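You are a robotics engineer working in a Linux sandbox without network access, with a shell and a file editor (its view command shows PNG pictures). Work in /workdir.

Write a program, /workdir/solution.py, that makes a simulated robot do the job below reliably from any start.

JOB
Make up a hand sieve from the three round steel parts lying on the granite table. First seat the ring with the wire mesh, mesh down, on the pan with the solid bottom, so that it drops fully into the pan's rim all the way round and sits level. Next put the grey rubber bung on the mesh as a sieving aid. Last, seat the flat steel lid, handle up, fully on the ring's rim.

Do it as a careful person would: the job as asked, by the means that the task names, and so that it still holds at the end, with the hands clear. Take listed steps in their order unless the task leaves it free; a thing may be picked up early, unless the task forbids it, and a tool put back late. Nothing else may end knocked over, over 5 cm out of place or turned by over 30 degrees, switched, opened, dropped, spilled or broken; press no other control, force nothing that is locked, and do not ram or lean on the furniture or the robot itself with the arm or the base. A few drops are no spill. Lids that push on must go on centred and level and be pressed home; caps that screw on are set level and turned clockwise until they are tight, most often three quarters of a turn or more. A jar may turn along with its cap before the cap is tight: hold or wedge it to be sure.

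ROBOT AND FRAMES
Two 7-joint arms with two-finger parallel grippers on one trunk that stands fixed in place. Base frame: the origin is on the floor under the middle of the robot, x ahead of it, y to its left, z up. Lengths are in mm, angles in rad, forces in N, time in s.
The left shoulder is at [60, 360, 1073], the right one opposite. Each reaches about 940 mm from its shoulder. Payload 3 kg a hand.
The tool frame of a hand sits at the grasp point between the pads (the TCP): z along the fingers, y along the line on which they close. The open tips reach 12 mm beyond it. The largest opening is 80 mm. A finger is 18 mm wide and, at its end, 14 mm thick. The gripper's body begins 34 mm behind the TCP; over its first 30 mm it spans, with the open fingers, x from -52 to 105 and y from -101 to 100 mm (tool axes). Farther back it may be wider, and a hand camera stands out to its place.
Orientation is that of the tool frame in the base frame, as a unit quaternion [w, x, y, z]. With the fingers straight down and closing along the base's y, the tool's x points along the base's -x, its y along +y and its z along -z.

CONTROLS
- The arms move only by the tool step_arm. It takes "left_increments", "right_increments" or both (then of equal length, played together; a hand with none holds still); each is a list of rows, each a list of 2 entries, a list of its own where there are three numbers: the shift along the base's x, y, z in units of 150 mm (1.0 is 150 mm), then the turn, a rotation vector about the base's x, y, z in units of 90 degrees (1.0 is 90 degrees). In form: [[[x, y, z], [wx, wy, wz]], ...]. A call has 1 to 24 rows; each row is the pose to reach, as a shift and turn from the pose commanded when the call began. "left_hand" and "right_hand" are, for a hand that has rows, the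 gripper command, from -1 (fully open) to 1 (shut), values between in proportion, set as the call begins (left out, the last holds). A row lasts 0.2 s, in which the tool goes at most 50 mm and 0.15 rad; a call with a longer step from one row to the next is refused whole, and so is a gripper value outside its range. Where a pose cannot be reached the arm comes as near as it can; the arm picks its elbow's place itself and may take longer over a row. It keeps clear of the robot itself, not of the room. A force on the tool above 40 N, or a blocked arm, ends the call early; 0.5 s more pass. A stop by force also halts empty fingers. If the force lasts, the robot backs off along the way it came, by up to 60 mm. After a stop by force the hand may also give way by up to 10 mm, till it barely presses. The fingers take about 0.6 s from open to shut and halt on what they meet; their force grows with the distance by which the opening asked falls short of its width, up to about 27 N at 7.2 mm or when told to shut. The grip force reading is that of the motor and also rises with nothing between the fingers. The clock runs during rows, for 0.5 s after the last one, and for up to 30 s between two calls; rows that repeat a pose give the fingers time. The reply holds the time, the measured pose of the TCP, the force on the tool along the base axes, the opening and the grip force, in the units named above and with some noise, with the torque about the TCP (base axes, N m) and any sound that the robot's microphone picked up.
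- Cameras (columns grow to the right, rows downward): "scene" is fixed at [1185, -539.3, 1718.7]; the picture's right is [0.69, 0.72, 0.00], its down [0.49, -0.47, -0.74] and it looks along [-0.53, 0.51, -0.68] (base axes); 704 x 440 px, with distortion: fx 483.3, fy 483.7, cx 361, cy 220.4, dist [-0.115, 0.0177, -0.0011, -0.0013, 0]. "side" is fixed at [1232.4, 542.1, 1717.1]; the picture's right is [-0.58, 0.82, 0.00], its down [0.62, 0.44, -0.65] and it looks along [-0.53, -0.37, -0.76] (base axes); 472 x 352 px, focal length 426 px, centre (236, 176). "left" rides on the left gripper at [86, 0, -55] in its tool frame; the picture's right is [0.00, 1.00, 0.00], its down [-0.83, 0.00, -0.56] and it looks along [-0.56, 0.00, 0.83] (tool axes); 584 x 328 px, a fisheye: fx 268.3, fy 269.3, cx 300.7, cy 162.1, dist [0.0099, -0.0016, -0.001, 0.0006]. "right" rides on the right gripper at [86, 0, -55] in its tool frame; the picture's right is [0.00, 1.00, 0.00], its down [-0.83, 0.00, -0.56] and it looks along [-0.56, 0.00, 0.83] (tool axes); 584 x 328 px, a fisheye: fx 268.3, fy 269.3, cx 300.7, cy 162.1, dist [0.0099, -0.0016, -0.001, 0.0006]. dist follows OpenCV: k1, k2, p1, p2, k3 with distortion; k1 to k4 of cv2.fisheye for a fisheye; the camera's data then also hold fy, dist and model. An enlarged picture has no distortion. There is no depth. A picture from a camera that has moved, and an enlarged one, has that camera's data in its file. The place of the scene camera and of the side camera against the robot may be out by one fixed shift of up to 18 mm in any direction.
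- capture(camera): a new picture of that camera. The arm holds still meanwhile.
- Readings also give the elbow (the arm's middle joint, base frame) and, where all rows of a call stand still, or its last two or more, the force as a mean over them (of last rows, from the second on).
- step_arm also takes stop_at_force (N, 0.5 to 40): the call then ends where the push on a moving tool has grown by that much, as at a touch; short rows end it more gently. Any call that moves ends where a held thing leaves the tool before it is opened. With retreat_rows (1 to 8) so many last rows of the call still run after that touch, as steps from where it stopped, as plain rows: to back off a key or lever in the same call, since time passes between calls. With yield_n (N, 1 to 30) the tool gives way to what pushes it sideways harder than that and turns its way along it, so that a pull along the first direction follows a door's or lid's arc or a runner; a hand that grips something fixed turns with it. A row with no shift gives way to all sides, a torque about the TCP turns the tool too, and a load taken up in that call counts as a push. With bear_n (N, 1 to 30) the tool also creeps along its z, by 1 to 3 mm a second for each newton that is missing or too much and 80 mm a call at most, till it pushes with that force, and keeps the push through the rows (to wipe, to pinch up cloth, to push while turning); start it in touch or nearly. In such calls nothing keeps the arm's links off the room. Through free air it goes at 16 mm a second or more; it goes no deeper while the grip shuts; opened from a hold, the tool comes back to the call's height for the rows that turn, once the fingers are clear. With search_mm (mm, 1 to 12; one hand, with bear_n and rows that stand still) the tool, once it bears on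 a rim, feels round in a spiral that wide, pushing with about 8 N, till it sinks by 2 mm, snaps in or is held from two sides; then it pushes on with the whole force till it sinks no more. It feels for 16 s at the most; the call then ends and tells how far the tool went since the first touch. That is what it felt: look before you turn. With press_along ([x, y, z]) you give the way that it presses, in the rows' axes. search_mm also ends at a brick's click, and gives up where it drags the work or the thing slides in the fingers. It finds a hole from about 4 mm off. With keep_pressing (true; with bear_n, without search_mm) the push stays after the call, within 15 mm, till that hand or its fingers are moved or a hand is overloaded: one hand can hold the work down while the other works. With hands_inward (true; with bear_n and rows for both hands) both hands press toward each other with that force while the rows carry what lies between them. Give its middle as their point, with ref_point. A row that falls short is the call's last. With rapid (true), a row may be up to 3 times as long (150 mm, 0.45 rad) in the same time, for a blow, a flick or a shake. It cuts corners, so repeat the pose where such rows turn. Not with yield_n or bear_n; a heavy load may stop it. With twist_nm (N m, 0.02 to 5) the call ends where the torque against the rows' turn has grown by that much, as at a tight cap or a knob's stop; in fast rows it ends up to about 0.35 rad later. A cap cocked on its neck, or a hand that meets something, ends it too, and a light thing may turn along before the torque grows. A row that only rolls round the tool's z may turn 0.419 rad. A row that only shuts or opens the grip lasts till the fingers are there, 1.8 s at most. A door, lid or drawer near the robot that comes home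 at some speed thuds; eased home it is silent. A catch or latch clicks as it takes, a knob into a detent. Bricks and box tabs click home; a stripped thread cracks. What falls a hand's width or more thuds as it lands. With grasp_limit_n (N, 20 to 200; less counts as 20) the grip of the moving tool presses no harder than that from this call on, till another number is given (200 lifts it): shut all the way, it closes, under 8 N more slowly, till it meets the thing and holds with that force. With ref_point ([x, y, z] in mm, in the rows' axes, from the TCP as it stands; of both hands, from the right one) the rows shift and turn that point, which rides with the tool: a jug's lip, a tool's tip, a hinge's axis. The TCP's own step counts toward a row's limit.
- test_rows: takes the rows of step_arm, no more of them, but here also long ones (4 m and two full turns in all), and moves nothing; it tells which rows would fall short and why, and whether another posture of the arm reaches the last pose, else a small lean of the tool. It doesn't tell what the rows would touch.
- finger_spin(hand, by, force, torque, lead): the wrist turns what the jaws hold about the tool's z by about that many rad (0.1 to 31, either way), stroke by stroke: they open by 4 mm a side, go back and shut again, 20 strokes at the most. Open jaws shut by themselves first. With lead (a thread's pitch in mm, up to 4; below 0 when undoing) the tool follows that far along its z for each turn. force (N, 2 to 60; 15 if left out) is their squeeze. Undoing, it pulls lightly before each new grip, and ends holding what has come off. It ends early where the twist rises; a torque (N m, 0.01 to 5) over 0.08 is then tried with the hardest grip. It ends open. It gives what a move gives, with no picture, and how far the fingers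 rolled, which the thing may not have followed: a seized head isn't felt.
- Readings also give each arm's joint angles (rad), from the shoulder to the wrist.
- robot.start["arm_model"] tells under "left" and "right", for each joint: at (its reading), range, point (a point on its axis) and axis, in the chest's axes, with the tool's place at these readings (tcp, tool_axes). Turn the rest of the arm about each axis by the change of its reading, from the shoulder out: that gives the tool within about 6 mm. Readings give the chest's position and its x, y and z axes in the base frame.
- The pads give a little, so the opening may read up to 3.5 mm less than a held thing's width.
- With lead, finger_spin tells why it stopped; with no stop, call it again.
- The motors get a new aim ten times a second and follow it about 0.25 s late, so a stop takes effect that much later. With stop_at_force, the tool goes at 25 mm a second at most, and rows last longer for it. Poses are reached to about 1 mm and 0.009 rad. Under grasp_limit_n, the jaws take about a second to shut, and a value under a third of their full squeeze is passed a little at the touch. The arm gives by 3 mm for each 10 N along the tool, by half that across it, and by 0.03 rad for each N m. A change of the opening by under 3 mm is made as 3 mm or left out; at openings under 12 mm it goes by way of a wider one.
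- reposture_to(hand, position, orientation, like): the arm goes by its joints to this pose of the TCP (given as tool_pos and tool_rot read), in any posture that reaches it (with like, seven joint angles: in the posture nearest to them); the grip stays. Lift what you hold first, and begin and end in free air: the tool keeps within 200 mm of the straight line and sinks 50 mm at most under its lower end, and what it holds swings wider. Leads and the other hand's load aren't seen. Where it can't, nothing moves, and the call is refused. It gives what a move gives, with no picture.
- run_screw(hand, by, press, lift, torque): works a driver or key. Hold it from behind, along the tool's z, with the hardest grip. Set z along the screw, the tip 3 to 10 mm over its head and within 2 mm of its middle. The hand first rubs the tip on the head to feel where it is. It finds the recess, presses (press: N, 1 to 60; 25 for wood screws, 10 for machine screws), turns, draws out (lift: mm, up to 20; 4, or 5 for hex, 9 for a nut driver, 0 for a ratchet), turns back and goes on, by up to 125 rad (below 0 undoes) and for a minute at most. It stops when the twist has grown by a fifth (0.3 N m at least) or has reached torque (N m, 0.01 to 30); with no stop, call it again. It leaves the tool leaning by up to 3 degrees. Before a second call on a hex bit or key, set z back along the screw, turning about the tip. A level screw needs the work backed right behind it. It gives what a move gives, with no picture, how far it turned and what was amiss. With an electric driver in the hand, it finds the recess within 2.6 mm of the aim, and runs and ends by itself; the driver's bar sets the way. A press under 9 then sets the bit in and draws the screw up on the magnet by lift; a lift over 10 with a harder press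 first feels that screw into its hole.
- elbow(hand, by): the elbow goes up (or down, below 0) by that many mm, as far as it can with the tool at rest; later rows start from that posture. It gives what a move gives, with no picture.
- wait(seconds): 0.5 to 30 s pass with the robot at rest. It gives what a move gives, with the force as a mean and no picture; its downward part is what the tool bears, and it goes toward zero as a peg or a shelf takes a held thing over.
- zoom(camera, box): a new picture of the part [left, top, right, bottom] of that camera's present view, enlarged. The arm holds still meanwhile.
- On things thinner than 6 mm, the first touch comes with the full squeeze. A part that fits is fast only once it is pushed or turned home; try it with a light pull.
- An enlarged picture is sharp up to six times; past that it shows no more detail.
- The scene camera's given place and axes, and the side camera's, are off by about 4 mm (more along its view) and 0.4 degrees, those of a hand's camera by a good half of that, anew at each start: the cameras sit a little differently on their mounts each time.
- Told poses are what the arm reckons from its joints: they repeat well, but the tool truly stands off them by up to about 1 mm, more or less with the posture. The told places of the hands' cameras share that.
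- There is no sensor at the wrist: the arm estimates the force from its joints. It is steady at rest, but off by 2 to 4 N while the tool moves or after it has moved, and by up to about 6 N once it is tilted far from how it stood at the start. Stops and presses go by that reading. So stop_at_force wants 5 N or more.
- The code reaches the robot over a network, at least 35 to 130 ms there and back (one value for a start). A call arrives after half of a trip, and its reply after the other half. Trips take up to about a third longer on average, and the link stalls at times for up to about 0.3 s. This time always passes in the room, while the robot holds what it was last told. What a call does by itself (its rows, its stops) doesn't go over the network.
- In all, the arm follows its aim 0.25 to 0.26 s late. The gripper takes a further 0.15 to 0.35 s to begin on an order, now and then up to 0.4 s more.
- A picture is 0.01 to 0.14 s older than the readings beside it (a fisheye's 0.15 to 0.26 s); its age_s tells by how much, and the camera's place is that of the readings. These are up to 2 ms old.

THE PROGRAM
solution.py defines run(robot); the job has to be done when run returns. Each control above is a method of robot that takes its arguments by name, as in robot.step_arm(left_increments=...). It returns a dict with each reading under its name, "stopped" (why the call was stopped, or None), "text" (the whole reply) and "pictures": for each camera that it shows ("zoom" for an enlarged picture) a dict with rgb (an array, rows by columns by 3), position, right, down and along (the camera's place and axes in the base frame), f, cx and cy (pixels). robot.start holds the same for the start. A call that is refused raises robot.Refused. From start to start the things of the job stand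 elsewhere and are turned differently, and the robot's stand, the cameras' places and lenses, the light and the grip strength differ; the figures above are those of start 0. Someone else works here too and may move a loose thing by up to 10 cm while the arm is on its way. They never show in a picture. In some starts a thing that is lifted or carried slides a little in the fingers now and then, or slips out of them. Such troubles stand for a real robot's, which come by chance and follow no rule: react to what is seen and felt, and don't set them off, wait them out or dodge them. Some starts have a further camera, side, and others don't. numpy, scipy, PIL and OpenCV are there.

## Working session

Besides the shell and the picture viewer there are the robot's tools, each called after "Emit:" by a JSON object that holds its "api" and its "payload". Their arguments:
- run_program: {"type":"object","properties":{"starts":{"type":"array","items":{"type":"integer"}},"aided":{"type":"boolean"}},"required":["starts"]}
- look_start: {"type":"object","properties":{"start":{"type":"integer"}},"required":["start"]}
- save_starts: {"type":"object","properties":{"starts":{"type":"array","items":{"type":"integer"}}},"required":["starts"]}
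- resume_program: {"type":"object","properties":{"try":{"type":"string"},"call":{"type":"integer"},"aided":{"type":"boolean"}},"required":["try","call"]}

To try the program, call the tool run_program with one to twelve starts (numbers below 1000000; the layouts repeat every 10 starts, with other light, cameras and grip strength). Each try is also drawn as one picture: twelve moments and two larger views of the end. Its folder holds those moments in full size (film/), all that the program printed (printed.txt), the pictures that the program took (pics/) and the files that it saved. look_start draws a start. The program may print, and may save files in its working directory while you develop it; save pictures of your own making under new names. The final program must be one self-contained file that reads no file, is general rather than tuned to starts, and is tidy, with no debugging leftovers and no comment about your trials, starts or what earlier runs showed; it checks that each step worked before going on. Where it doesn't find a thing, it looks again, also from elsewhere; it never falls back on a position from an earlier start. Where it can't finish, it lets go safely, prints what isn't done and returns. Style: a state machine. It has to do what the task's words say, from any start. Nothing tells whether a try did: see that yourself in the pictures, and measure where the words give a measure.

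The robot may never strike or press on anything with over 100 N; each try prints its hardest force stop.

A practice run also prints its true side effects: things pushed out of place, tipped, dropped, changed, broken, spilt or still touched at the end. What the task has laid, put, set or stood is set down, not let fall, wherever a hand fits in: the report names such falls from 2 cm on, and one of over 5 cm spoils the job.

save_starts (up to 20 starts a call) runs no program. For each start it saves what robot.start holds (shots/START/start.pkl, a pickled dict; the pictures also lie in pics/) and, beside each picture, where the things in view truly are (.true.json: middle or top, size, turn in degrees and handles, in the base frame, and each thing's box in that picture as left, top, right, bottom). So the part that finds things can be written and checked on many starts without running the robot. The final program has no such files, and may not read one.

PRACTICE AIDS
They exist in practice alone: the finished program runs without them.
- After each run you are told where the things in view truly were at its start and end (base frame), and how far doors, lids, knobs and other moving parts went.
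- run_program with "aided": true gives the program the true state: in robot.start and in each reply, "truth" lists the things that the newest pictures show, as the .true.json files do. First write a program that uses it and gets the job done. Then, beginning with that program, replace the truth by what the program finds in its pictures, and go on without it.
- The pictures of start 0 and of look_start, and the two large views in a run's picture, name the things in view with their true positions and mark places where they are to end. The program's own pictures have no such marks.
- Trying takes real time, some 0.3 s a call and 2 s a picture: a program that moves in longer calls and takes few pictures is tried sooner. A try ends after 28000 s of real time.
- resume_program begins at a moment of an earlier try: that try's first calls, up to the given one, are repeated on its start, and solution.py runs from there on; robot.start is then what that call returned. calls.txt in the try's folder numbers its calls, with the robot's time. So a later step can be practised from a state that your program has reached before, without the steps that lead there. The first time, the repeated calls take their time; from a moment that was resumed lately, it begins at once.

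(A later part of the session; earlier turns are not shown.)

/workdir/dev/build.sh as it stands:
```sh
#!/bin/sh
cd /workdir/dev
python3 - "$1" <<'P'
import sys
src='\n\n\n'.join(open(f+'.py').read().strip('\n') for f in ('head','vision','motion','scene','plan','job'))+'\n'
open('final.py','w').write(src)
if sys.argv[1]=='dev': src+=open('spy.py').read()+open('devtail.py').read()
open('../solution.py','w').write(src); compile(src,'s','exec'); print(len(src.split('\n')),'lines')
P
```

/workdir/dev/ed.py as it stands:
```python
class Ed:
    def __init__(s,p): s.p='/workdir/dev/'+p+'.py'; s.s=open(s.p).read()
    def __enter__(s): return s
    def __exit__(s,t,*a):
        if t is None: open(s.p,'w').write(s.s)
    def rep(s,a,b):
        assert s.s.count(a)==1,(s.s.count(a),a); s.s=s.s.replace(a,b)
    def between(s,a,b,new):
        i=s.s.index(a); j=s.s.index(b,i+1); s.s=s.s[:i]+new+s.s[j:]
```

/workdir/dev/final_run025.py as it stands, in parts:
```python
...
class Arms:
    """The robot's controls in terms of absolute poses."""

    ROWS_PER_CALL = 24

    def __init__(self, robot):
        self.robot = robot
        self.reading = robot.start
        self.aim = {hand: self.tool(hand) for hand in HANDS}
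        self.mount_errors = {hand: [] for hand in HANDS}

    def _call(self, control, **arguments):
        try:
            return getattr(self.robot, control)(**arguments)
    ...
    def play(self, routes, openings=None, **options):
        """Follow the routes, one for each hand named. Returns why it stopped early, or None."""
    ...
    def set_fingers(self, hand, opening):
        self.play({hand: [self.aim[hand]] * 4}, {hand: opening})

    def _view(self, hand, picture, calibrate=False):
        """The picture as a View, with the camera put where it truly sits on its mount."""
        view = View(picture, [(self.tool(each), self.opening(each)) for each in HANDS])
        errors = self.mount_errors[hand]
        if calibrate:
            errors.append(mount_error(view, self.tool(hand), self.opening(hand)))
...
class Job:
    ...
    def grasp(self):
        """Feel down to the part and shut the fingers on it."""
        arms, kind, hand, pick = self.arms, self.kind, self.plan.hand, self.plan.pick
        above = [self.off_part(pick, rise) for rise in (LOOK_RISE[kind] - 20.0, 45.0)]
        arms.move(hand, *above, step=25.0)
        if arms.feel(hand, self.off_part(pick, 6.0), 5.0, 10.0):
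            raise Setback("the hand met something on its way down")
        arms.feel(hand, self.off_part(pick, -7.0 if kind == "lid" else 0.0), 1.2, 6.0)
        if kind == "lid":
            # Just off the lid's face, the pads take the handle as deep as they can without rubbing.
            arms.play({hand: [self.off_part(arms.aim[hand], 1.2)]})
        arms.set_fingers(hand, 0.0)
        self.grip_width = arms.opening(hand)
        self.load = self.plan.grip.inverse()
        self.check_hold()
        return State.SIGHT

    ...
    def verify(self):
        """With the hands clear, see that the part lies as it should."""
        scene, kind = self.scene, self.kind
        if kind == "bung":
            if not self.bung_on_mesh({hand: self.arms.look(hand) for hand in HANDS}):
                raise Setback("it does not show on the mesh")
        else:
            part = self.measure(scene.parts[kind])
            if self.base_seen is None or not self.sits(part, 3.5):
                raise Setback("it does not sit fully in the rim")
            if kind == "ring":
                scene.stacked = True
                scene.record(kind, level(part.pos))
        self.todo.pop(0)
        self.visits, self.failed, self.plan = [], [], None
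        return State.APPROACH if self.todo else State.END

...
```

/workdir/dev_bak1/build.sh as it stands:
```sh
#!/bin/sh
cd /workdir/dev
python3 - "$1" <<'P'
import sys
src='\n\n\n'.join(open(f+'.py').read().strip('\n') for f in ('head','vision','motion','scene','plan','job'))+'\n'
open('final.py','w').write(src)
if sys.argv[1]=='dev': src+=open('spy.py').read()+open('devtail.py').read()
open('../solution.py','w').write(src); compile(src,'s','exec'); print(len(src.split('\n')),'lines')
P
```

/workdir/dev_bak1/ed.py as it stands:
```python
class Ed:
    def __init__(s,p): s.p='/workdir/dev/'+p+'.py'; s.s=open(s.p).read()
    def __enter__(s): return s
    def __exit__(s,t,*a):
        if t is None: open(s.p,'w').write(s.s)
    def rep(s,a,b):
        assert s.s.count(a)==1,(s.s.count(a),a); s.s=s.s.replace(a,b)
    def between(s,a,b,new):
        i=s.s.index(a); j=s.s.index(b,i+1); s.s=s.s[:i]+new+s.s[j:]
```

```bash
cd /workdir/dev; python3 - <<'P'
from ed import Ed
with Ed('motion') as e:
    e.rep('''    ROWS_PER_CALL = 24
''','''    ROWS_PER_CALL = 24
    LIGHT_SQUEEZE, FULL_SQUEEZE = 20.0, 200.0
''')
    e.rep('''        self.play({hand: [self.aim[hand]] * 4}, {hand: opening})
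''','''        self.play({hand: [self.aim[hand]] * 4}, {hand: opening})

    def shut_gently(self, hand):
        """Meet the thing slowly and lightly, and only then squeeze it fully."""
        for squeeze in self.LIGHT_SQUEEZE, self.FULL_SQUEEZE:
            self.play({hand: [self.aim[hand]] * 4}, {hand: 0.0}, grasp_limit_n=squeeze)
''')
with Ed('job') as e:
    e.rep('''        arms.set_fingers(hand, 0.0)
        self.grip_width''','''        if kind == "bung":
            arms.shut_gently(hand)
        else:
            arms.set_fingers(hand, 0.0)
        self.grip_width''')
P
sh build.sh final; cd ..; diff dev/final_run025.py solution.py; awk 'length>100' solution.py | wc -l
```

```text
1530 lines
641a642
>     LIGHT_SQUEEZE, FULL_SQUEEZE = 20.0, 200.0
713a715,719
>     def shut_gently(self, hand):
>         """Meet the thing slowly and lightly, and only then squeeze it fully."""
>         for squeeze in self.LIGHT_SQUEEZE, self.FULL_SQUEEZE:
>             self.play({hand: [self.aim[hand]] * 4}, {hand: 0.0}, grasp_limit_n=squeeze)
> 
1242c1248,1251
<         arms.set_fingers(hand, 0.0)
---
>         if kind == "bung":
>             arms.shut_gently(hand)
>         else:
>             arms.set_fingers(hand, 0.0)
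0
```

Emit:
{"api": "run_program", "payload": {"starts": [200,201,202,203,204,205,206,207,208,209,216,226], "aided": false}}

```text
start 200: the program ran to its end; ended at 141 s after 82 calls; force stops 0; side effects: none; picture: runs/030_start200/film.png
truly, at the start (base frame, mm): test sieve middle [724.0, 441.0, 900.0], turned 1.0 degrees; pan sieve rim top [777.0, 91.0, 922.0], turned 143.0 degrees; rubber bung middle [673.0, -115.0, 883.0], turned -97.0 degrees; sieve lid middle [728.0, -375.0, 886.0], turned -168.0 degrees; 850 micron sieve rim top [724.0, 441.0, 922.0], turned -83.0 degrees; receiver pan middle [777.0, 91.0, 900.0], turned 163.0 degrees; screw cap middle [938.0, -120.0, 965.0], turned -97.0 degrees
truly, at the end (base frame, mm): test sieve middle [777.0, 90.0, 952.0], turned -11.0 degrees; pan sieve rim top [777.0, 91.0, 922.0], turned 143.0 degrees; rubber bung middle [756.0, 79.0, 947.0], turned -97.0 degrees; sieve lid middle [776.0, 90.0, 990.0], turned -89.0 degrees; 850 micron sieve rim top [777.0, 90.0, 974.0], turned -95.0 degrees; screw cap middle [938.0, -120.0, 965.0], turned -97.0 degrees; centrifuge tube middle [945.0, 239.0, 934.0], turned -92.0 degrees; centrifuge tube middle [945.0, 281.0, 934.0], turned -98.0 degrees; centrifuge tube middle [945.0, 197.0, 934.0], turned -87.0 degrees; centrifuge tube middle [945.0, 323.0, 934.0], turned -93.0 degrees; receiver pan middle [777.0, 91.0, 900.0], turned 163.0 degrees; sample jar middle [938.0, -120.0, 920.0], turned -97.0 degrees; measuring cylinder middle [935.0, -240.0, 970.0], turned -86.0 degrees; tube rack middle [945.0, 260.0, 900.0], turned -90.0 degrees; lab spoon middle [920.0, 44.0, 872.0], turned -92.0 degrees
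truly, parts that move: blue pedestal top drawer slides from 0 (shut) to 400 (open) mm: 0 at the start, 0 to 0 on the way, 0 at the end; centrifuge start button slides from 0 (shut) to 2 (open) mm: -0 at the start, -0 to -0 on the way, -0 at the end; centrifuge timer knob turns from 0 (shut) to 120 (open) degrees: 0 at the start, 0 to 0 on the way, 0 at the end; blue pedestal second drawer slides from 0 (shut) to 400 (open) mm: 0 at the start, 0 to 0 on the way, 0 at the end; centrifuge power switch turns from -7 (shut) to 7 (open) degrees: -7 at the start, -7 to -7 on the way, -7 at the end; centrifuge speed knob turns from 0 (shut) to 210 (open) degrees: 0 at the start, 0 to 0 on the way, 0 at the end; sieve shaker power switch turns from -7 (shut) to 7 (open) degrees: -7 at the start, -7 to -7 on the way, -7 at the end; sieve shaker timer knob turns from 0 (shut) to 240 (open) degrees: 0 at the start, 0 to 0 on the way, 0 at the end
Setback with the ring (grasp): the fingers stand 0.0 mm apart and have no firm hold of it
The hand sieve is made up.

start 201: the program ran to its end; ended at 122 s after 70 calls; force stops 0; side effects: none; picture: runs/030_start201/film.png
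truly, at the start (base frame, mm): test sieve middle [750.0, 388.0, 900.0], turned 52.0 degrees; pan sieve rim top [754.0, 18.0, 922.0], turned 84.0 degrees; rubber bung middle [784.0, -171.0, 883.0], turned -138.0 degrees; sieve lid middle [770.0, -320.0, 886.0], turned -180.0 degrees; 850 micron sieve rim top [750.0, 388.0, 922.0], turned -32.0 degrees
truly, at the end (base frame, mm): test sieve middle [754.0, 18.0, 952.0], turned 11.0 degrees; pan sieve rim top [754.0, 18.0, 922.0], turned 84.0 degrees; rubber bung middle [731.0, 7.0, 947.0], turned -122.0 degrees; sieve lid middle [754.0, 18.0, 990.0], turned -45.0 degrees; 850 micron sieve rim top [754.0, 18.0, 974.0], turned -73.0 degrees; screw cap middle [938.0, -120.0, 965.0], turned -97.0 degrees; receiver pan middle [754.0, 18.0, 900.0], turned 104.0 degrees; centrifuge tube middle [945.0, 197.0, 934.0], turned -87.0 degrees; centrifuge tube middle [945.0, 239.0, 934.0], turned -92.0 degrees; measuring cylinder middle [935.0, -240.0, 970.0], turned -86.0 degrees; centrifuge tube middle [945.0, 281.0, 934.0], turned -98.0 degrees; sample jar middle [938.0, -120.0, 920.0], turned -97.0 degrees; centrifuge tube middle [945.0, 323.0, 934.0], turned -93.0 degrees; tube rack middle [945.0, 260.0, 900.0], turned -90.0 degrees
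truly, parts that move: blue pedestal top drawer slides from 0 (shut) to 400 (open) mm: 0 at the start, 0 to 0 on the way, 0 at the end; centrifuge timer knob turns from 0 (shut) to 120 (open) degrees: 0 at the start, 0 to 0 on the way, 0 at the end; centrifuge speed knob turns from 0 (shut) to 210 (open) degrees: 0 at the start, 0 to 0 on the way, 0 at the end; centrifuge start button slides from 0 (shut) to 2 (open) mm: -0 at the start, -0 to -0 on the way, -0 at the end; blue pedestal second drawer slides from 0 (shut) to 400 (open) mm: 0 at the start, 0 to 0 on the way, 0 at the end; sieve shaker power switch turns from -7 (shut) to 7 (open) degrees: -7 at the start, -7 to -7 on the way, -7 at the end; sieve shaker amplitude knob turns from 0 (shut) to 180 (open) degrees: 0 at the start, 0 to 0 on the way, 0 at the end; sieve shaker timer knob turns from 0 (shut) to 240 (open) degrees: 0 at the start, 0 to 0 on the way, 0 at the end
The hand sieve is made up.

start 202: the program ran to its end; ended at 116 s after 70 calls; force stops 0; side effects: none; picture: runs/030_start202/film.png
truly, at the start (base frame, mm): test sieve middle [693.0, 327.0, 900.0], turned -70.0 degrees; pan sieve rim top [693.0, 8.0, 922.0], turned 164.0 degrees; rubber bung middle [701.0, -255.0, 883.0], turned -178.0 degrees; sieve lid middle [715.0, -404.0, 886.0], turned -95.0 degrees; 850 micron sieve rim top [693.0, 327.0, 922.0], turned -154.0 degrees; screw cap middle [888.0, -170.0, 965.0], turned -97.0 degrees; measuring cylinder middle [885.0, -290.0, 970.0], turned -86.0 degrees; sample jar middle [888.0, -170.0, 920.0], turned -97.0 degrees; receiver pan middle [693.0, 8.0, 900.0], turned -176.0 degrees; measuring cylinder middle [970.0, -245.0, 970.0], turned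 -95.0 degrees
truly, at the end (base frame, mm): test sieve middle [694.0, 7.0, 952.0], turned -107.0 degrees; pan sieve rim top [693.0, 8.0, 922.0], turned 164.0 degrees; rubber bung middle [693.0, 7.0, 947.0], turned -133.0 degrees; sieve lid middle [694.0, 7.0, 990.0], turned -30.0 degrees; 850 micron sieve rim top [694.0, 7.0, 974.0], turned 169.0 degrees; screw cap middle [888.0, -170.0, 965.0], turned -97.0 degrees; receiver pan middle [693.0, 8.0, 900.0], turned -176.0 degrees; centrifuge tube middle [895.0, 189.0, 934.0], turned -92.0 degrees; centrifuge tube middle [895.0, 147.0, 934.0], turned -87.0 degrees; centrifuge tube middle [895.0, 231.0, 934.0], turned -98.0 degrees; centrifuge tube middle [895.0, 273.0, 934.0], turned -93.0 degrees; measuring cylinder middle [885.0, -290.0, 970.0], turned -86.0 degrees; sample jar middle [888.0, -170.0, 920.0], turned -97.0 degrees; tube rack middle [895.0, 210.0, 900.0], turned -90.0 degrees
truly, parts that move: blue pedestal top drawer slides from 0 (shut) to 400 (open) mm: 0 at the start, 0 to 0 on the way, 0 at the end; centrifuge timer knob turns from 0 (shut) to 120 (open) degrees: 0 at the start, 0 to 0 on the way, 0 at the end; centrifuge speed knob turns from 0 (shut) to 210 (open) degrees: 0 at the start, 0 to 0 on the way, 0 at the end; centrifuge start button slides from 0 (shut) to 2 (open) mm: -0 at the start, -0 to -0 on the way, -0 at the end; blue pedestal second drawer slides from 0 (shut) to 400 (open) mm: 0 at the start, 0 to 0 on the way, 0 at the end; sieve shaker power switch turns from -7 (shut) to 7 (open) degrees: -7 at the start, -7 to -7 on the way, -7 at the end; sieve shaker amplitude knob turns from 0 (shut) to 180 (open) degrees: 0 at the start, 0 to 0 on the way, 0 at the end; tapped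 density tester on button slides from 0 (shut) to 2 (open) mm: -0 at the start, -0 to -0 on the way, -0 at the end
The hand sieve is made up.

start 203: the program ran to its end; ended at 145 s after 82 calls; force stops 0; side effects: none; picture: runs/030_start203/film.png
truly, at the start (base frame, mm): test sieve middle [744.0, 403.0, 900.0], turned 25.0 degrees; pan sieve rim top [767.0, 52.0, 922.0], turned -19.0 degrees; rubber bung middle [720.0, -173.0, 883.0], turned -26.0 degrees; sieve lid middle [722.0, -416.0, 886.0], turned 92.0 degrees; 850 micron sieve rim top [744.0, 403.0, 922.0], turned -59.0 degrees; receiver pan middle [767.0, 52.0, 900.0], turned 1.0 degrees; screw cap middle [938.0, -120.0, 965.0], turned -97.0 degrees; measuring cylinder middle [935.0, -240.0, 970.0], turned -86.0 degrees; sample jar middle [938.0, -120.0, 920.0], turned -97.0 degrees
truly, at the end (base frame, mm): test sieve middle [767.0, 51.0, 952.0], turned 3.0 degrees; pan sieve rim top [767.0, 52.0, 922.0], turned -19.0 degrees; rubber bung middle [728.0, 26.0, 947.0], turned -11.0 degrees; sieve lid middle [767.0, 51.0, 990.0], turned 0.0 degrees; 850 micron sieve rim top [767.0, 51.0, 974.0], turned -81.0 degrees; screw cap middle [938.0, -120.0, 965.0], turned -97.0 degrees; receiver pan middle [767.0, 52.0, 900.0], turned 1.0 degrees; centrifuge tube middle [945.0, 239.0, 934.0], turned -92.0 degrees; centrifuge tube middle [945.0, 197.0, 934.0], turned -87.0 degrees; centrifuge tube middle [945.0, 281.0, 934.0], turned -98.0 degrees; measuring cylinder middle [935.0, -240.0, 970.0], turned -86.0 degrees; centrifuge tube middle [945.0, 323.0, 934.0], turned -93.0 degrees; sample jar middle [938.0, -120.0, 920.0], turned -97.0 degrees; tube rack middle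 [945.0, 260.0, 900.0], turned -90.0 degrees; measuring cylinder middle [1020.0, -195.0, 970.0], turned -95.0 degrees
truly, parts that move: blue pedestal top drawer slides from 0 (shut) to 400 (open) mm: 0 at the start, 0 to 0 on the way, 0 at the end; centrifuge timer knob turns from 0 (shut) to 120 (open) degrees: 0 at the start, 0 to 0 on the way, 0 at the end; centrifuge start button slides from 0 (shut) to 2 (open) mm: -0 at the start, -0 to -0 on the way, -0 at the end; blue pedestal second drawer slides from 0 (shut) to 400 (open) mm: 0 at the start, 0 to 0 on the way, 0 at the end; centrifuge speed knob turns from 0 (shut) to 210 (open) degrees: 0 at the start, 0 to 0 on the way, 0 at the end; sieve shaker power switch turns from -7 (shut) to 7 (open) degrees: -7 at the start, -7 to -7 on the way, -7 at the end; sieve shaker amplitude knob turns from 0 (shut) to 180 (open) degrees: 0 at the start, 0 to 0 on the way, 0 at the end; sieve shaker timer knob turns from 0 (shut) to 240 (open) degrees: 0 at the start, 0 to 0 on the way, 0 at the end
Setback with the ring (grasp): the fingers stand 0.0 mm apart and have no firm hold of it
The hand sieve is made up.

start 204: the program ran to its end; ended at 137 s after 82 calls; force stops 0; side effects: none; picture: runs/030_start204/film.png
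truly, at the start (base frame, mm): test sieve middle [698.0, 330.0, 900.0], turned -32.0 degrees; pan sieve rim top [695.0, -45.0, 922.0], turned -5.0 degrees; rubber bung middle [633.0, -217.0, 883.0], turned 49.0 degrees; sieve lid middle [720.0, -370.0, 886.0], turned -180.0 degrees; 850 micron sieve rim top [698.0, 330.0, 922.0], turned -116.0 degrees; receiver pan middle [695.0, -45.0, 900.0], turned 15.0 degrees
truly, at the end (base frame, mm): test sieve middle [695.0, -45.0, 952.0], turned -66.0 degrees; pan sieve rim top [695.0, -45.0, 922.0], turned -5.0 degrees; rubber bung middle [695.0, -45.0, 947.0], turned 95.0 degrees; sieve lid middle [694.0, -45.0, 990.0], turned -45.0 degrees; 850 micron sieve rim top [695.0, -45.0, 974.0], turned -150.0 degrees; screw cap middle [888.0, -170.0, 965.0], turned -97.0 degrees; receiver pan middle [695.0, -45.0, 900.0], turned 15.0 degrees; centrifuge tube middle [895.0, 147.0, 934.0], turned -87.0 degrees; measuring cylinder middle [885.0, -290.0, 970.0], turned -86.0 degrees; centrifuge tube middle [895.0, 189.0, 934.0], turned -92.0 degrees; centrifuge tube middle [895.0, 231.0, 934.0], turned -98.0 degrees; sample jar middle [888.0, -170.0, 920.0], turned -97.0 degrees; centrifuge tube middle [895.0, 273.0, 934.0], turned -93.0 degrees; tube rack middle [895.0, 210.0, 900.0], turned -90.0 degrees
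truly, parts that move: blue pedestal top drawer slides from 0 (shut) to 400 (open) mm: 0 at the start, 0 to 0 on the way, 0 at the end; centrifuge timer knob turns from 0 (shut) to 120 (open) degrees: 0 at the start, 0 to 0 on the way, 0 at the end; centrifuge speed knob turns from 0 (shut) to 210 (open) degrees: 0 at the start, 0 to 0 on the way, 0 at the end; centrifuge start button slides from 0 (shut) to 2 (open) mm: -0 at the start, -0 to -0 on the way, -0 at the end; blue pedestal second drawer slides from 0 (shut) to 400 (open) mm: 0 at the start, 0 to 0 on the way, 0 at the end; sieve shaker timer knob turns from 0 (shut) to 240 (open) degrees: 0 at the start, 0 to 0 on the way, 0 at the end; sieve shaker amplitude knob turns from 0 (shut) to 180 (open) degrees: 0 at the start, 0 to 0 on the way, 0 at the end; tapped density tester on button slides from 0 (shut) to 2 (open) mm: -0 at the start, -0 to -0 on the way, -0 at the end
Setback with the ring (grasp): the fingers stand 0.0 mm apart and have no firm hold of it
The hand sieve is made up.

start 205: the program ran to its end; ended at 121 s after 70 calls; force stops 0; side effects: none; picture: runs/030_start205/film.png
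truly, at the start (base frame, mm): test sieve middle [648.0, 383.0, 900.0], turned -29.0 degrees; pan sieve rim top [664.0, 86.0, 922.0], turned -97.0 degrees; rubber bung middle [726.0, -114.0, 883.0], turned -47.0 degrees; sieve lid middle [647.0, -343.0, 886.0], turned 0.0 degrees; 850 micron sieve rim top [648.0, 383.0, 922.0], turned -113.0 degrees; screw cap middle [838.0, -120.0, 965.0], turned -97.0 degrees; receiver pan middle [664.0, 86.0, 900.0], turned -77.0 degrees; sample jar middle [838.0, -120.0, 920.0], turned -97.0 degrees; centrifuge tube middle [845.0, 323.0, 934.0], turned -93.0 degrees; centrifuge tube middle [845.0, 281.0, 934.0], turned -98.0 degrees; centrifuge tube middle [845.0, 239.0, 934.0], turned -92.0 degrees; measuring cylinder middle [835.0, -240.0, 970.0], turned -86.0 degrees; centrifuge tube middle [845.0, 197.0, 934.0], turned -87.0 degrees; tube rack middle [845.0, 260.0, 900.0], turned -90.0 degrees; lab spoon middle [820.0, 45.0, 872.0], turned -92.0 degrees; measuring cylinder middle [920.0, -195.0, 970.0], turned -95.0 degrees
truly, at the end (base frame, mm): test sieve middle [665.0, 86.0, 952.0], turned -66.0 degrees; pan sieve rim top [664.0, 86.0, 922.0], turned -97.0 degrees; rubber bung middle [663.0, 88.0, 947.0], turned -62.0 degrees; sieve lid middle [665.0, 85.0, 990.0], turned 41.0 degrees; 850 micron sieve rim top [665.0, 86.0, 974.0], turned -150.0 degrees; screw cap middle [838.0, -120.0, 965.0], turned -97.0 degrees; receiver pan middle [664.0, 86.0, 900.0], turned -77.0 degrees; centrifuge tube middle [845.0, 239.0, 934.0], turned -92.0 degrees; centrifuge tube middle [845.0, 281.0, 934.0], turned -98.0 degrees; centrifuge tube middle [845.0, 197.0, 934.0], turned -87.0 degrees; centrifuge tube middle [845.0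, 323.0, 934.0], turned -93.0 degrees; sample jar middle [838.0, -120.0, 920.0], turned -97.0 degrees; measuring cylinder middle [835.0, -240.0, 970.0], turned -86.0 degrees; tube rack middle [845.0, 260.0, 900.0], turned -90.0 degrees; lab spoon middle [820.0, 45.0, 872.0], turned -92.0 degrees
truly, parts that move: blue pedestal top drawer slides from 0 (shut) to 400 (open) mm: 0 at the start, 0 to 0 on the way, 0 at the end; centrifuge timer knob turns from 0 (shut) to 120 (open) degrees: 0 at the start, 0 to 0 on the way, 0 at the end; centrifuge speed knob turns from 0 (shut) to 210 (open) degrees: 0 at the start, 0 to 0 on the way, 0 at the end; centrifuge start button slides from 0 (shut) to 2 (open) mm: -0 at the start, -0 to -0 on the way, -0 at the end; blue pedestal second drawer slides from 0 (shut) to 400 (open) mm: 0 at the start, 0 to 0 on the way, 0 at the end; sieve shaker power switch turns from -7 (shut) to 7 (open) degrees: -7 at the start, -7 to -7 on the way, -7 at the end; sieve shaker amplitude knob turns from 0 (shut) to 180 (open) degrees: 0 at the start, 0 to 0 on the way, 0 at the end; sieve shaker timer knob turns from 0 (shut) to 240 (open) degrees: 0 at the start, 0 to 0 on the way, 0 at the end
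The hand sieve is made up.

start 206: the program ran to its end; ended at 138 s after 83 calls; force stops 0; side effects: none; picture: runs/030_start206/film.png
truly, at the start (base frame, mm): test sieve middle [740.0, 274.0, 900.0], turned 90.0 degrees; pan sieve rim top [758.0, 41.0, 922.0], turned 160.0 degrees; rubber bung middle [847.0, -120.0, 883.0], turned -18.0 degrees; sieve lid middle [739.0, -317.0, 886.0], turned -24.0 degrees; 850 micron sieve rim top [740.0, 274.0, 922.0], turned 6.0 degrees; centrifuge tube middle [945.0, 323.0, 934.0], turned -93.0 degrees; centrifuge tube middle [945.0, 281.0, 934.0], turned -98.0 degrees; centrifuge tube middle [945.0, 239.0, 934.0], turned -92.0 degrees; centrifuge tube middle [945.0, 197.0, 934.0], turned -87.0 degrees; receiver pan middle [758.0, 41.0, 900.0], turned -180.0 degrees; tube rack middle [945.0, 260.0, 900.0], turned -90.0 degrees
truly, at the end (base frame, mm): test sieve middle [758.0, 41.0, 952.0], turned 62.0 degrees; pan sieve rim top [758.0, 41.0, 922.0], turned 160.0 degrees; rubber bung middle [736.0, 37.0, 947.0], turned -76.0 degrees; sieve lid middle [758.0, 41.0, 990.0], turned 0.0 degrees; 850 micron sieve rim top [758.0, 41.0, 974.0], turned -22.0 degrees; screw cap middle [938.0, -120.0, 965.0], turned -97.0 degrees; receiver pan middle [758.0, 41.0, 900.0], turned -180.0 degrees; centrifuge tube middle [945.0, 197.0, 934.0], turned -87.0 degrees; centrifuge tube middle [945.0, 239.0, 934.0], turned -92.0 degrees; centrifuge tube middle [945.0, 281.0, 934.0], turned -98.0 degrees; measuring cylinder middle [935.0, -240.0, 970.0], turned -86.0 degrees; sample jar middle [938.0, -120.0, 920.0], turned -97.0 degrees; centrifuge tube middle [945.0, 323.0, 934.0], turned -93.0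 degrees; tube rack middle [945.0, 260.0, 900.0], turned -90.0 degrees
truly, parts that move: blue pedestal top drawer slides from 0 (shut) to 400 (open) mm: 0 at the start, 0 to 0 on the way, 0 at the end; centrifuge speed knob turns from 0 (shut) to 210 (open) degrees: 0 at the start, 0 to 0 on the way, 0 at the end; centrifuge timer knob turns from 0 (shut) to 120 (open) degrees: 0 at the start, 0 to 0 on the way, 0 at the end; centrifuge start button slides from 0 (shut) to 2 (open) mm: -0 at the start, -0 to -0 on the way, -0 at the end; blue pedestal second drawer slides from 0 (shut) to 400 (open) mm: 0 at the start, 0 to 0 on the way, 0 at the end; sieve shaker power switch turns from -7 (shut) to 7 (open) degrees: -7 at the start, -7 to -7 on the way, -7 at the end; sieve shaker amplitude knob turns from 0 (shut) to 180 (open) degrees: 0 at the start, 0 to 0 on the way, 0 at the end; sieve shaker timer knob turns from 0 (shut) to 240 (open) degrees: 0 at the start, 0 to 0 on the way, 0 at the end
Setback with the ring (grasp): the hand met something on its way down
The hand sieve is made up.

start 207: the program ran to its end; ended at 121 s after 72 calls; force stops 0; side effects: none; picture: runs/030_start207/film.png
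truly, at the start (base frame, mm): test sieve middle [675.0, 390.0, 900.0], turned -79.0 degrees; pan sieve rim top [720.0, 70.0, 922.0], turned 160.0 degrees; rubber bung middle [649.0, -66.0, 883.0], turned -119.0 degrees; sieve lid middle [694.0, -255.0, 886.0], turned 175.0 degrees; 850 micron sieve rim top [675.0, 390.0, 922.0], turned -163.0 degrees; screw cap middle [888.0, -70.0, 965.0], turned -97.0 degrees; measuring cylinder middle [885.0, -190.0, 970.0], turned -86.0 degrees; receiver pan middle [720.0, 70.0, 900.0], turned 180.0 degrees
truly, at the end (base frame, mm): test sieve middle [720.0, 70.0, 952.0], turned -118.0 degrees; pan sieve rim top [720.0, 70.0, 922.0], turned 160.0 degrees; rubber bung middle [700.0, 54.0, 947.0], turned -89.0 degrees; sieve lid middle [719.0, 70.0, 990.0], turned -45.0 degrees; 850 micron sieve rim top [720.0, 70.0, 974.0], turned 158.0 degrees; screw cap middle [888.0, -70.0, 965.0], turned -97.0 degrees; centrifuge tube middle [895.0, 247.0, 934.0], turned -87.0 degrees; receiver pan middle [720.0, 70.0, 900.0], turned 180.0 degrees; centrifuge tube middle [895.0, 289.0, 934.0], turned -92.0 degrees; measuring cylinder middle [885.0, -190.0, 970.0], turned -86.0 degrees; centrifuge tube middle [895.0, 331.0, 934.0], turned -98.0 degrees; sample jar middle [888.0, -70.0, 920.0], turned -97.0 degrees; centrifuge tube middle [895.0, 373.0, 934.0], turned -93.0 degrees; tube rack middle [895.0, 310.0, 900.0], turned -90.0 degrees; measuring cylinder middle [970.0, -145.0, 970.0], turned -95.0 degrees
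truly, parts that move: blue pedestal top drawer slides from 0 (shut) to 400 (open) mm: 0 at the start, 0 to 0 on the way, 0 at the end; centrifuge timer knob turns from 0 (shut) to 120 (open) degrees: 0 at the start, 0 to 0 on the way, 0 at the end; centrifuge speed knob turns from 0 (shut) to 210 (open) degrees: 0 at the start, 0 to 0 on the way, 0 at the end; centrifuge start button slides from 0 (shut) to 2 (open) mm: -0 at the start, -0 to -0 on the way, -0 at the end; blue pedestal second drawer slides from 0 (shut) to 400 (open) mm: 0 at the start, 0 to 0 on the way, 0 at the end; sieve shaker power switch turns from -7 (shut) to 7 (open) degrees: -7 at the start, -7 to -7 on the way, -7 at the end; sieve shaker amplitude knob turns from 0 (shut) to 180 (open) degrees: 0 at the start, 0 to 0 on the way, 0 at the end; sieve shaker timer knob turns from 0 (shut) to 240 (open) degrees: 0 at the start, 0 to 0 on the way, 0 at the end
The hand sieve is made up.

start 208: the program ran to its end; ended at 137 s after 82 calls; force stops 0; side effects: none; picture: runs/030_start208/film.png
truly, at the start (base frame, mm): test sieve middle [701.0, 257.0, 900.0], turned 97.0 degrees; pan sieve rim top [720.0, 20.0, 922.0], turned 160.0 degrees; rubber bung middle [694.0, -165.0, 883.0], turned -79.0 degrees; sieve lid middle [720.0, -320.0, 886.0], turned 180.0 degrees; 850 micron sieve rim top [701.0, 257.0, 922.0], turned 13.0 degrees; measuring cylinder middle [885.0, -240.0, 970.0], turned -86.0 degrees; screw cap middle [888.0, -120.0, 965.0], turned -97.0 degrees; sample jar middle [888.0, -120.0, 920.0], turned -97.0 degrees; centrifuge tube middle [895.0, 323.0, 934.0], turned -93.0 degrees; centrifuge tube middle [895.0, 281.0, 934.0], turned -98.0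 degrees; measuring cylinder middle [970.0, -195.0, 970.0], turned -95.0 degrees; centrifuge tube middle [895.0, 239.0, 934.0], turned -92.0 degrees; receiver pan middle [720.0, 20.0, 900.0], turned 180.0 degrees
truly, at the end (base frame, mm): test sieve middle [720.0, 19.0, 952.0], turned 62.0 degrees; pan sieve rim top [720.0, 20.0, 922.0], turned 160.0 degrees; rubber bung middle [720.0, 17.0, 947.0], turned -65.0 degrees; sieve lid middle [720.0, 19.0, 990.0], turned -30.0 degrees; 850 micron sieve rim top [720.0, 19.0, 974.0], turned -22.0 degrees; screw cap middle [888.0, -120.0, 965.0], turned -97.0 degrees; centrifuge tube middle [895.0, 197.0, 934.0], turned -87.0 degrees; receiver pan middle [720.0, 20.0, 900.0], turned 180.0 degrees; centrifuge tube middle [895.0, 239.0, 934.0], turned -92.0 degrees; measuring cylinder middle [885.0, -240.0, 970.0], turned -86.0 degrees; centrifuge tube middle [895.0, 281.0, 934.0], turned -98.0 degrees; sample jar middle [888.0, -120.0, 920.0], turned -97.0 degrees; centrifuge tube middle [895.0, 323.0, 934.0], turned -93.0 degrees; tube rack middle [895.0, 260.0, 900.0], turned -90.0 degrees; measuring cylinder middle [970.0, -195.0, 970.0], turned -95.0 degrees; lab spoon middle [870.0, 44.0, 872.0], turned -92.0 degrees
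truly, parts that move: blue pedestal top drawer slides from 0 (shut) to 400 (open) mm: 0 at the start, 0 to 0 on the way, 0 at the end; centrifuge speed knob turns from 0 (shut) to 210 (open) degrees: 0 at the start, 0 to 0 on the way, 0 at the end; centrifuge timer knob turns from 0 (shut) to 120 (open) degrees: 0 at the start, 0 to 0 on the way, 0 at the end; blue pedestal second drawer slides from 0 (shut) to 400 (open) mm: 0 at the start, 0 to 0 on the way, 0 at the end; centrifuge start button slides from 0 (shut) to 2 (open) mm: -0 at the start, -0 to -0 on the way, -0 at the end; sieve shaker power switch turns from -7 (shut) to 7 (open) degrees: -7 at the start, -7 to -7 on the way, -7 at the end; sieve shaker amplitude knob turns from 0 (shut) to 180 (open) degrees: 0 at the start, 0 to 0 on the way, 0 at the end; sieve shaker timer knob turns from 0 (shut) to 240 (open) degrees: 0 at the start, 0 to 0 on the way, 0 at the end
Setback with the ring (grasp): the fingers stand 0.0 mm apart and have no firm hold of it
The hand sieve is made up.

start 209: the program ran to its end; ended at 117 s after 70 calls; force stops 0; side effects: none; picture: runs/030_start209/film.png
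truly, at the start (base frame, mm): test sieve middle [755.0, 230.0, 900.0], turned 94.0 degrees; pan sieve rim top [743.0, -9.0, 922.0], turned -27.0 degrees; rubber bung middle [730.0, -292.0, 883.0], turned -147.0 degrees; sieve lid middle [724.0, -442.0, 886.0], turned -177.0 degrees; 850 micron sieve rim top [755.0, 230.0, 922.0], turned 10.0 degrees; centrifuge tube middle [945.0, 281.0, 934.0], turned -98.0 degrees; centrifuge tube middle [945.0, 239.0, 934.0], turned -92.0 degrees; centrifuge tube middle [945.0, 323.0, 934.0], turned -93.0 degrees; centrifuge tube middle [945.0, 197.0, 934.0], turned -87.0 degrees
truly, at the end (base frame, mm): test sieve middle [743.0, -10.0, 952.0], turned 77.0 degrees; pan sieve rim top [743.0, -9.0, 922.0], turned -27.0 degrees; rubber bung middle [744.0, -7.0, 947.0], turned -131.0 degrees; sieve lid middle [744.0, -10.0, 990.0], turned -45.0 degrees; 850 micron sieve rim top [743.0, -10.0, 974.0], turned -7.0 degrees; screw cap middle [938.0, -120.0, 965.0], turned -97.0 degrees; receiver pan middle [743.0, -9.0, 900.0], turned -7.0 degrees; measuring cylinder middle [935.0, -240.0, 970.0], turned -86.0 degrees; centrifuge tube middle [945.0, 197.0, 934.0], turned -87.0 degrees; centrifuge tube middle [945.0, 239.0, 934.0], turned -92.0 degrees; centrifuge tube middle [945.0, 281.0, 934.0], turned -98.0 degrees; sample jar middle [938.0, -120.0, 920.0], turned -97.0 degrees; centrifuge tube middle [945.0, 323.0, 934.0], turned -93.0 degrees; tube rack middle [945.0, 260.0, 900.0], turned -90.0 degrees
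truly, parts that move: blue pedestal top drawer slides from 0 (shut) to 400 (open) mm: 0 at the start, 0 to 0 on the way, 0 at the end; centrifuge speed knob turns from 0 (shut) to 210 (open) degrees: 0 at the start, 0 to 0 on the way, 0 at the end; centrifuge timer knob turns from 0 (shut) to 120 (open) degrees: 0 at the start, 0 to 0 on the way, 0 at the end; blue pedestal second drawer slides from 0 (shut) to 400 (open) mm: 0 at the start, 0 to 0 on the way, 0 at the end; sieve shaker timer knob turns from 0 (shut) to 240 (open) degrees: 0 at the start, 0 to 0 on the way, 0 at the end; tapped density tester on button slides from 0 (shut) to 2 (open) mm: -0 at the start, -0 to -0 on the way, -0 at the end; sieve shaker amplitude knob turns from 0 (shut) to 180 (open) degrees: 0 at the start, 0 to 0 on the way, 0 at the end
The hand sieve is made up.

start 216: the program ran to its end; ended at 123 s after 72 calls; force stops 0; side effects: none; picture: runs/030_start216/film.png
truly, at the start (base frame, mm): test sieve middle [740.0, 274.0, 900.0], turned 90.0 degrees; pan sieve rim top [758.0, 41.0, 922.0], turned 160.0 degrees; rubber bung middle [847.0, -120.0, 883.0], turned -18.0 degrees; sieve lid middle [739.0, -317.0, 886.0], turned -24.0 degrees; 850 micron sieve rim top [740.0, 274.0, 922.0], turned 6.0 degrees; centrifuge tube middle [945.0, 323.0, 934.0], turned -93.0 degrees; centrifuge tube middle [945.0, 281.0, 934.0], turned -98.0 degrees; centrifuge tube middle [945.0, 239.0, 934.0], turned -92.0 degrees; receiver pan middle [758.0, 41.0, 900.0], turned -180.0 degrees; centrifuge tube middle [945.0, 197.0, 934.0], turned -87.0 degrees; tube rack middle [945.0, 260.0, 900.0], turned -90.0 degrees
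truly, at the end (base frame, mm): test sieve middle [758.0, 41.0, 952.0], turned 62.0 degrees; pan sieve rim top [758.0, 41.0, 922.0], turned 160.0 degrees; rubber bung middle [738.0, 38.0, 947.0], turned -77.0 degrees; sieve lid middle [758.0, 41.0, 990.0], turned 0.0 degrees; 850 micron sieve rim top [758.0, 41.0, 974.0], turned -22.0 degrees; screw cap middle [938.0, -120.0, 965.0], turned -97.0 degrees; receiver pan middle [758.0, 41.0, 900.0], turned -180.0 degrees; centrifuge tube middle [945.0, 197.0, 934.0], turned -87.0 degrees; centrifuge tube middle [945.0, 239.0, 934.0], turned -92.0 degrees; centrifuge tube middle [945.0, 281.0, 934.0], turned -98.0 degrees; measuring cylinder middle [935.0, -240.0, 970.0], turned -86.0 degrees; sample jar middle [938.0, -120.0, 920.0], turned -97.0 degrees; centrifuge tube middle [945.0, 323.0, 934.0], turned -93.0 degrees; tube rack middle [945.0, 260.0, 900.0], turned -90.0 degrees
truly, parts that move: blue pedestal top drawer slides from 0 (shut) to 400 (open) mm: 0 at the start, 0 to 0 on the way, 0 at the end; centrifuge speed knob turns from 0 (shut) to 210 (open) degrees: 0 at the start, 0 to 0 on the way, 0 at the end; centrifuge timer knob turns from 0 (shut) to 120 (open) degrees: 0 at the start, 0 to 0 on the way, 0 at the end; blue pedestal second drawer slides from 0 (shut) to 400 (open) mm: 0 at the start, 0 to 0 on the way, 0 at the end; sieve shaker power switch turns from -7 (shut) to 7 (open) degrees: -7 at the start, -7 to -7 on the way, -7 at the end; sieve shaker amplitude knob turns from 0 (shut) to 180 (open) degrees: 0 at the start, 0 to 0 on the way, 0 at the end; sieve shaker timer knob turns from 0 (shut) to 240 (open) degrees: 0 at the start, 0 to 0 on the way, 0 at the end
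The hand sieve is made up.

start 226: the program ran to its end; ended at 140 s after 80 calls; force stops 0; side effects: none; picture: runs/030_start226/film.png
truly, at the start (base frame, mm): test sieve middle [740.0, 274.0, 900.0], turned 90.0 degrees; pan sieve rim top [758.0, 41.0, 922.0], turned 160.0 degrees; rubber bung middle [847.0, -120.0, 883.0], turned -18.0 degrees; sieve lid middle [739.0, -317.0, 886.0], turned -24.0 degrees; 850 micron sieve rim top [740.0, 274.0, 922.0], turned 6.0 degrees
truly, at the end (base frame, mm): test sieve middle [759.0, 41.0, 952.0], turned 62.0 degrees; pan sieve rim top [758.0, 41.0, 922.0], turned 160.0 degrees; rubber bung middle [741.0, 33.0, 947.0], turned -94.0 degrees; sieve lid middle [759.0, 41.0, 990.0], turned -1.0 degrees; 850 micron sieve rim top [759.0, 41.0, 974.0], turned -22.0 degrees; screw cap middle [938.0, -120.0, 965.0], turned -97.0 degrees; receiver pan middle [758.0, 41.0, 900.0], turned -180.0 degrees; centrifuge tube middle [945.0, 197.0, 934.0], turned -87.0 degrees; centrifuge tube middle [945.0, 239.0, 934.0], turned -92.0 degrees; centrifuge tube middle [945.0, 281.0, 934.0], turned -98.0 degrees; measuring cylinder middle [935.0, -240.0, 970.0], turned -86.0 degrees; centrifuge tube middle [945.0, 323.0, 934.0], turned -93.0 degrees; sample jar middle [938.0, -120.0, 920.0], turned -97.0 degrees; tube rack middle [945.0, 260.0, 900.0], turned -90.0 degrees
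truly, parts that move: blue pedestal top drawer slides from 0 (shut) to 400 (open) mm: 0 at the start, 0 to 0 on the way, 0 at the end; centrifuge speed knob turns from 0 (shut) to 210 (open) degrees: 0 at the start, 0 to 0 on the way, 0 at the end; centrifuge timer knob turns from 0 (shut) to 120 (open) degrees: 0 at the start, 0 to 0 on the way, 0 at the end; blue pedestal second drawer slides from 0 (shut) to 400 (open) mm: 0 at the start, 0 to 0 on the way, 0 at the end; sieve shaker power switch turns from -7 (shut) to 7 (open) degrees: -7 at the start, -7 to -7 on the way, -7 at the end; sieve shaker amplitude knob turns from 0 (shut) to 180 (open) degrees: 0 at the start, 0 to 0 on the way, 0 at the end; sieve shaker timer knob turns from 0 (shut) to 240 (open) degrees: 0 at the start, 0 to 0 on the way, 0 at the end
The hand sieve is made up.
```

```bash
cd /workdir; cat > dev/t19.py <<'P'
import cv2, numpy as np, glob
def tile(f,w,h,t):
    im=cv2.resize(cv2.imread(f),(w,h),interpolation=cv2.INTER_AREA); cv2.putText(im,t,(4,14),0,0.45,(0,255,255),1); return im
S=[200,201,202,203,204,205,206,207,208,209,216,226]
ims=[tile(sorted(glob.glob(f'runs/030_start{s}/pics/*_zoom.png'))[-1],300,230,str(s)) for s in S]
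cv2.imwrite('v/end30.png',np.vstack([np.hstack(ims[i:i+4]) for i in range(0,12,4)]))
rows=[]
for s in (200,203,204,206,208):
    L=sorted(glob.glob(f'runs/030_start{s}/pics/*_left.png'))
    rows.append(np.hstack([tile(L[i],400,225,f'{s} {L[i][-12:-4]}') for i in (1,3)]))
cv2.imwrite('v/mv30.png',np.vstack(rows))
P
python3 dev/t19.py; cmp solution.py runs/030_start226/solution.py && echo "solution.py = tried version"; grep -cE "truth|pickle|open\(|INJECT|Spy" solution.py
```

```text
solution.py = tried version
0
```

View /workdir/v/end30.png

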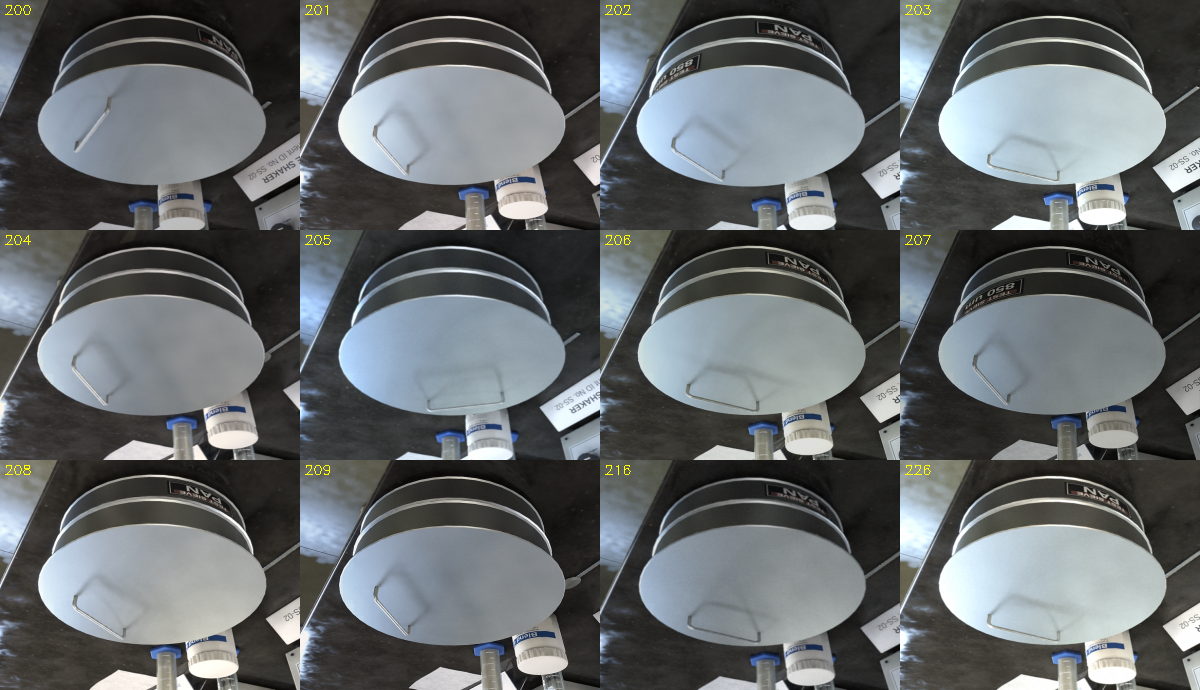

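View /workdir/v/mv30.png

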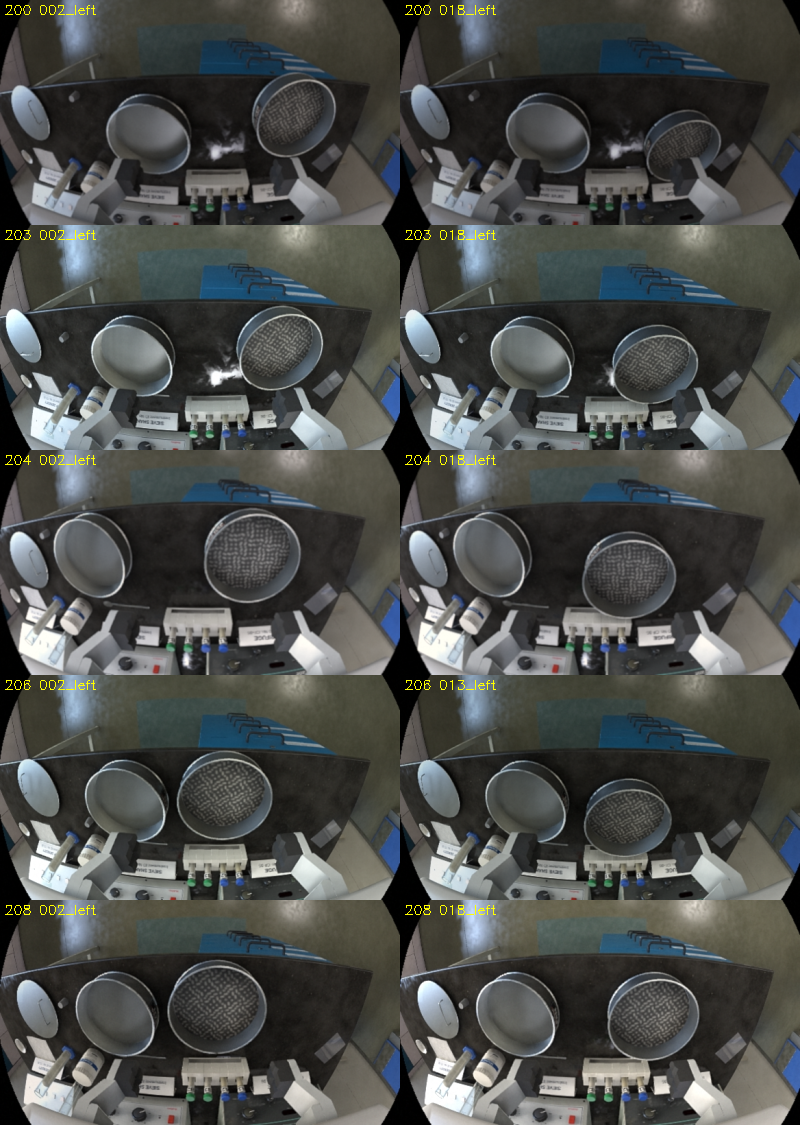

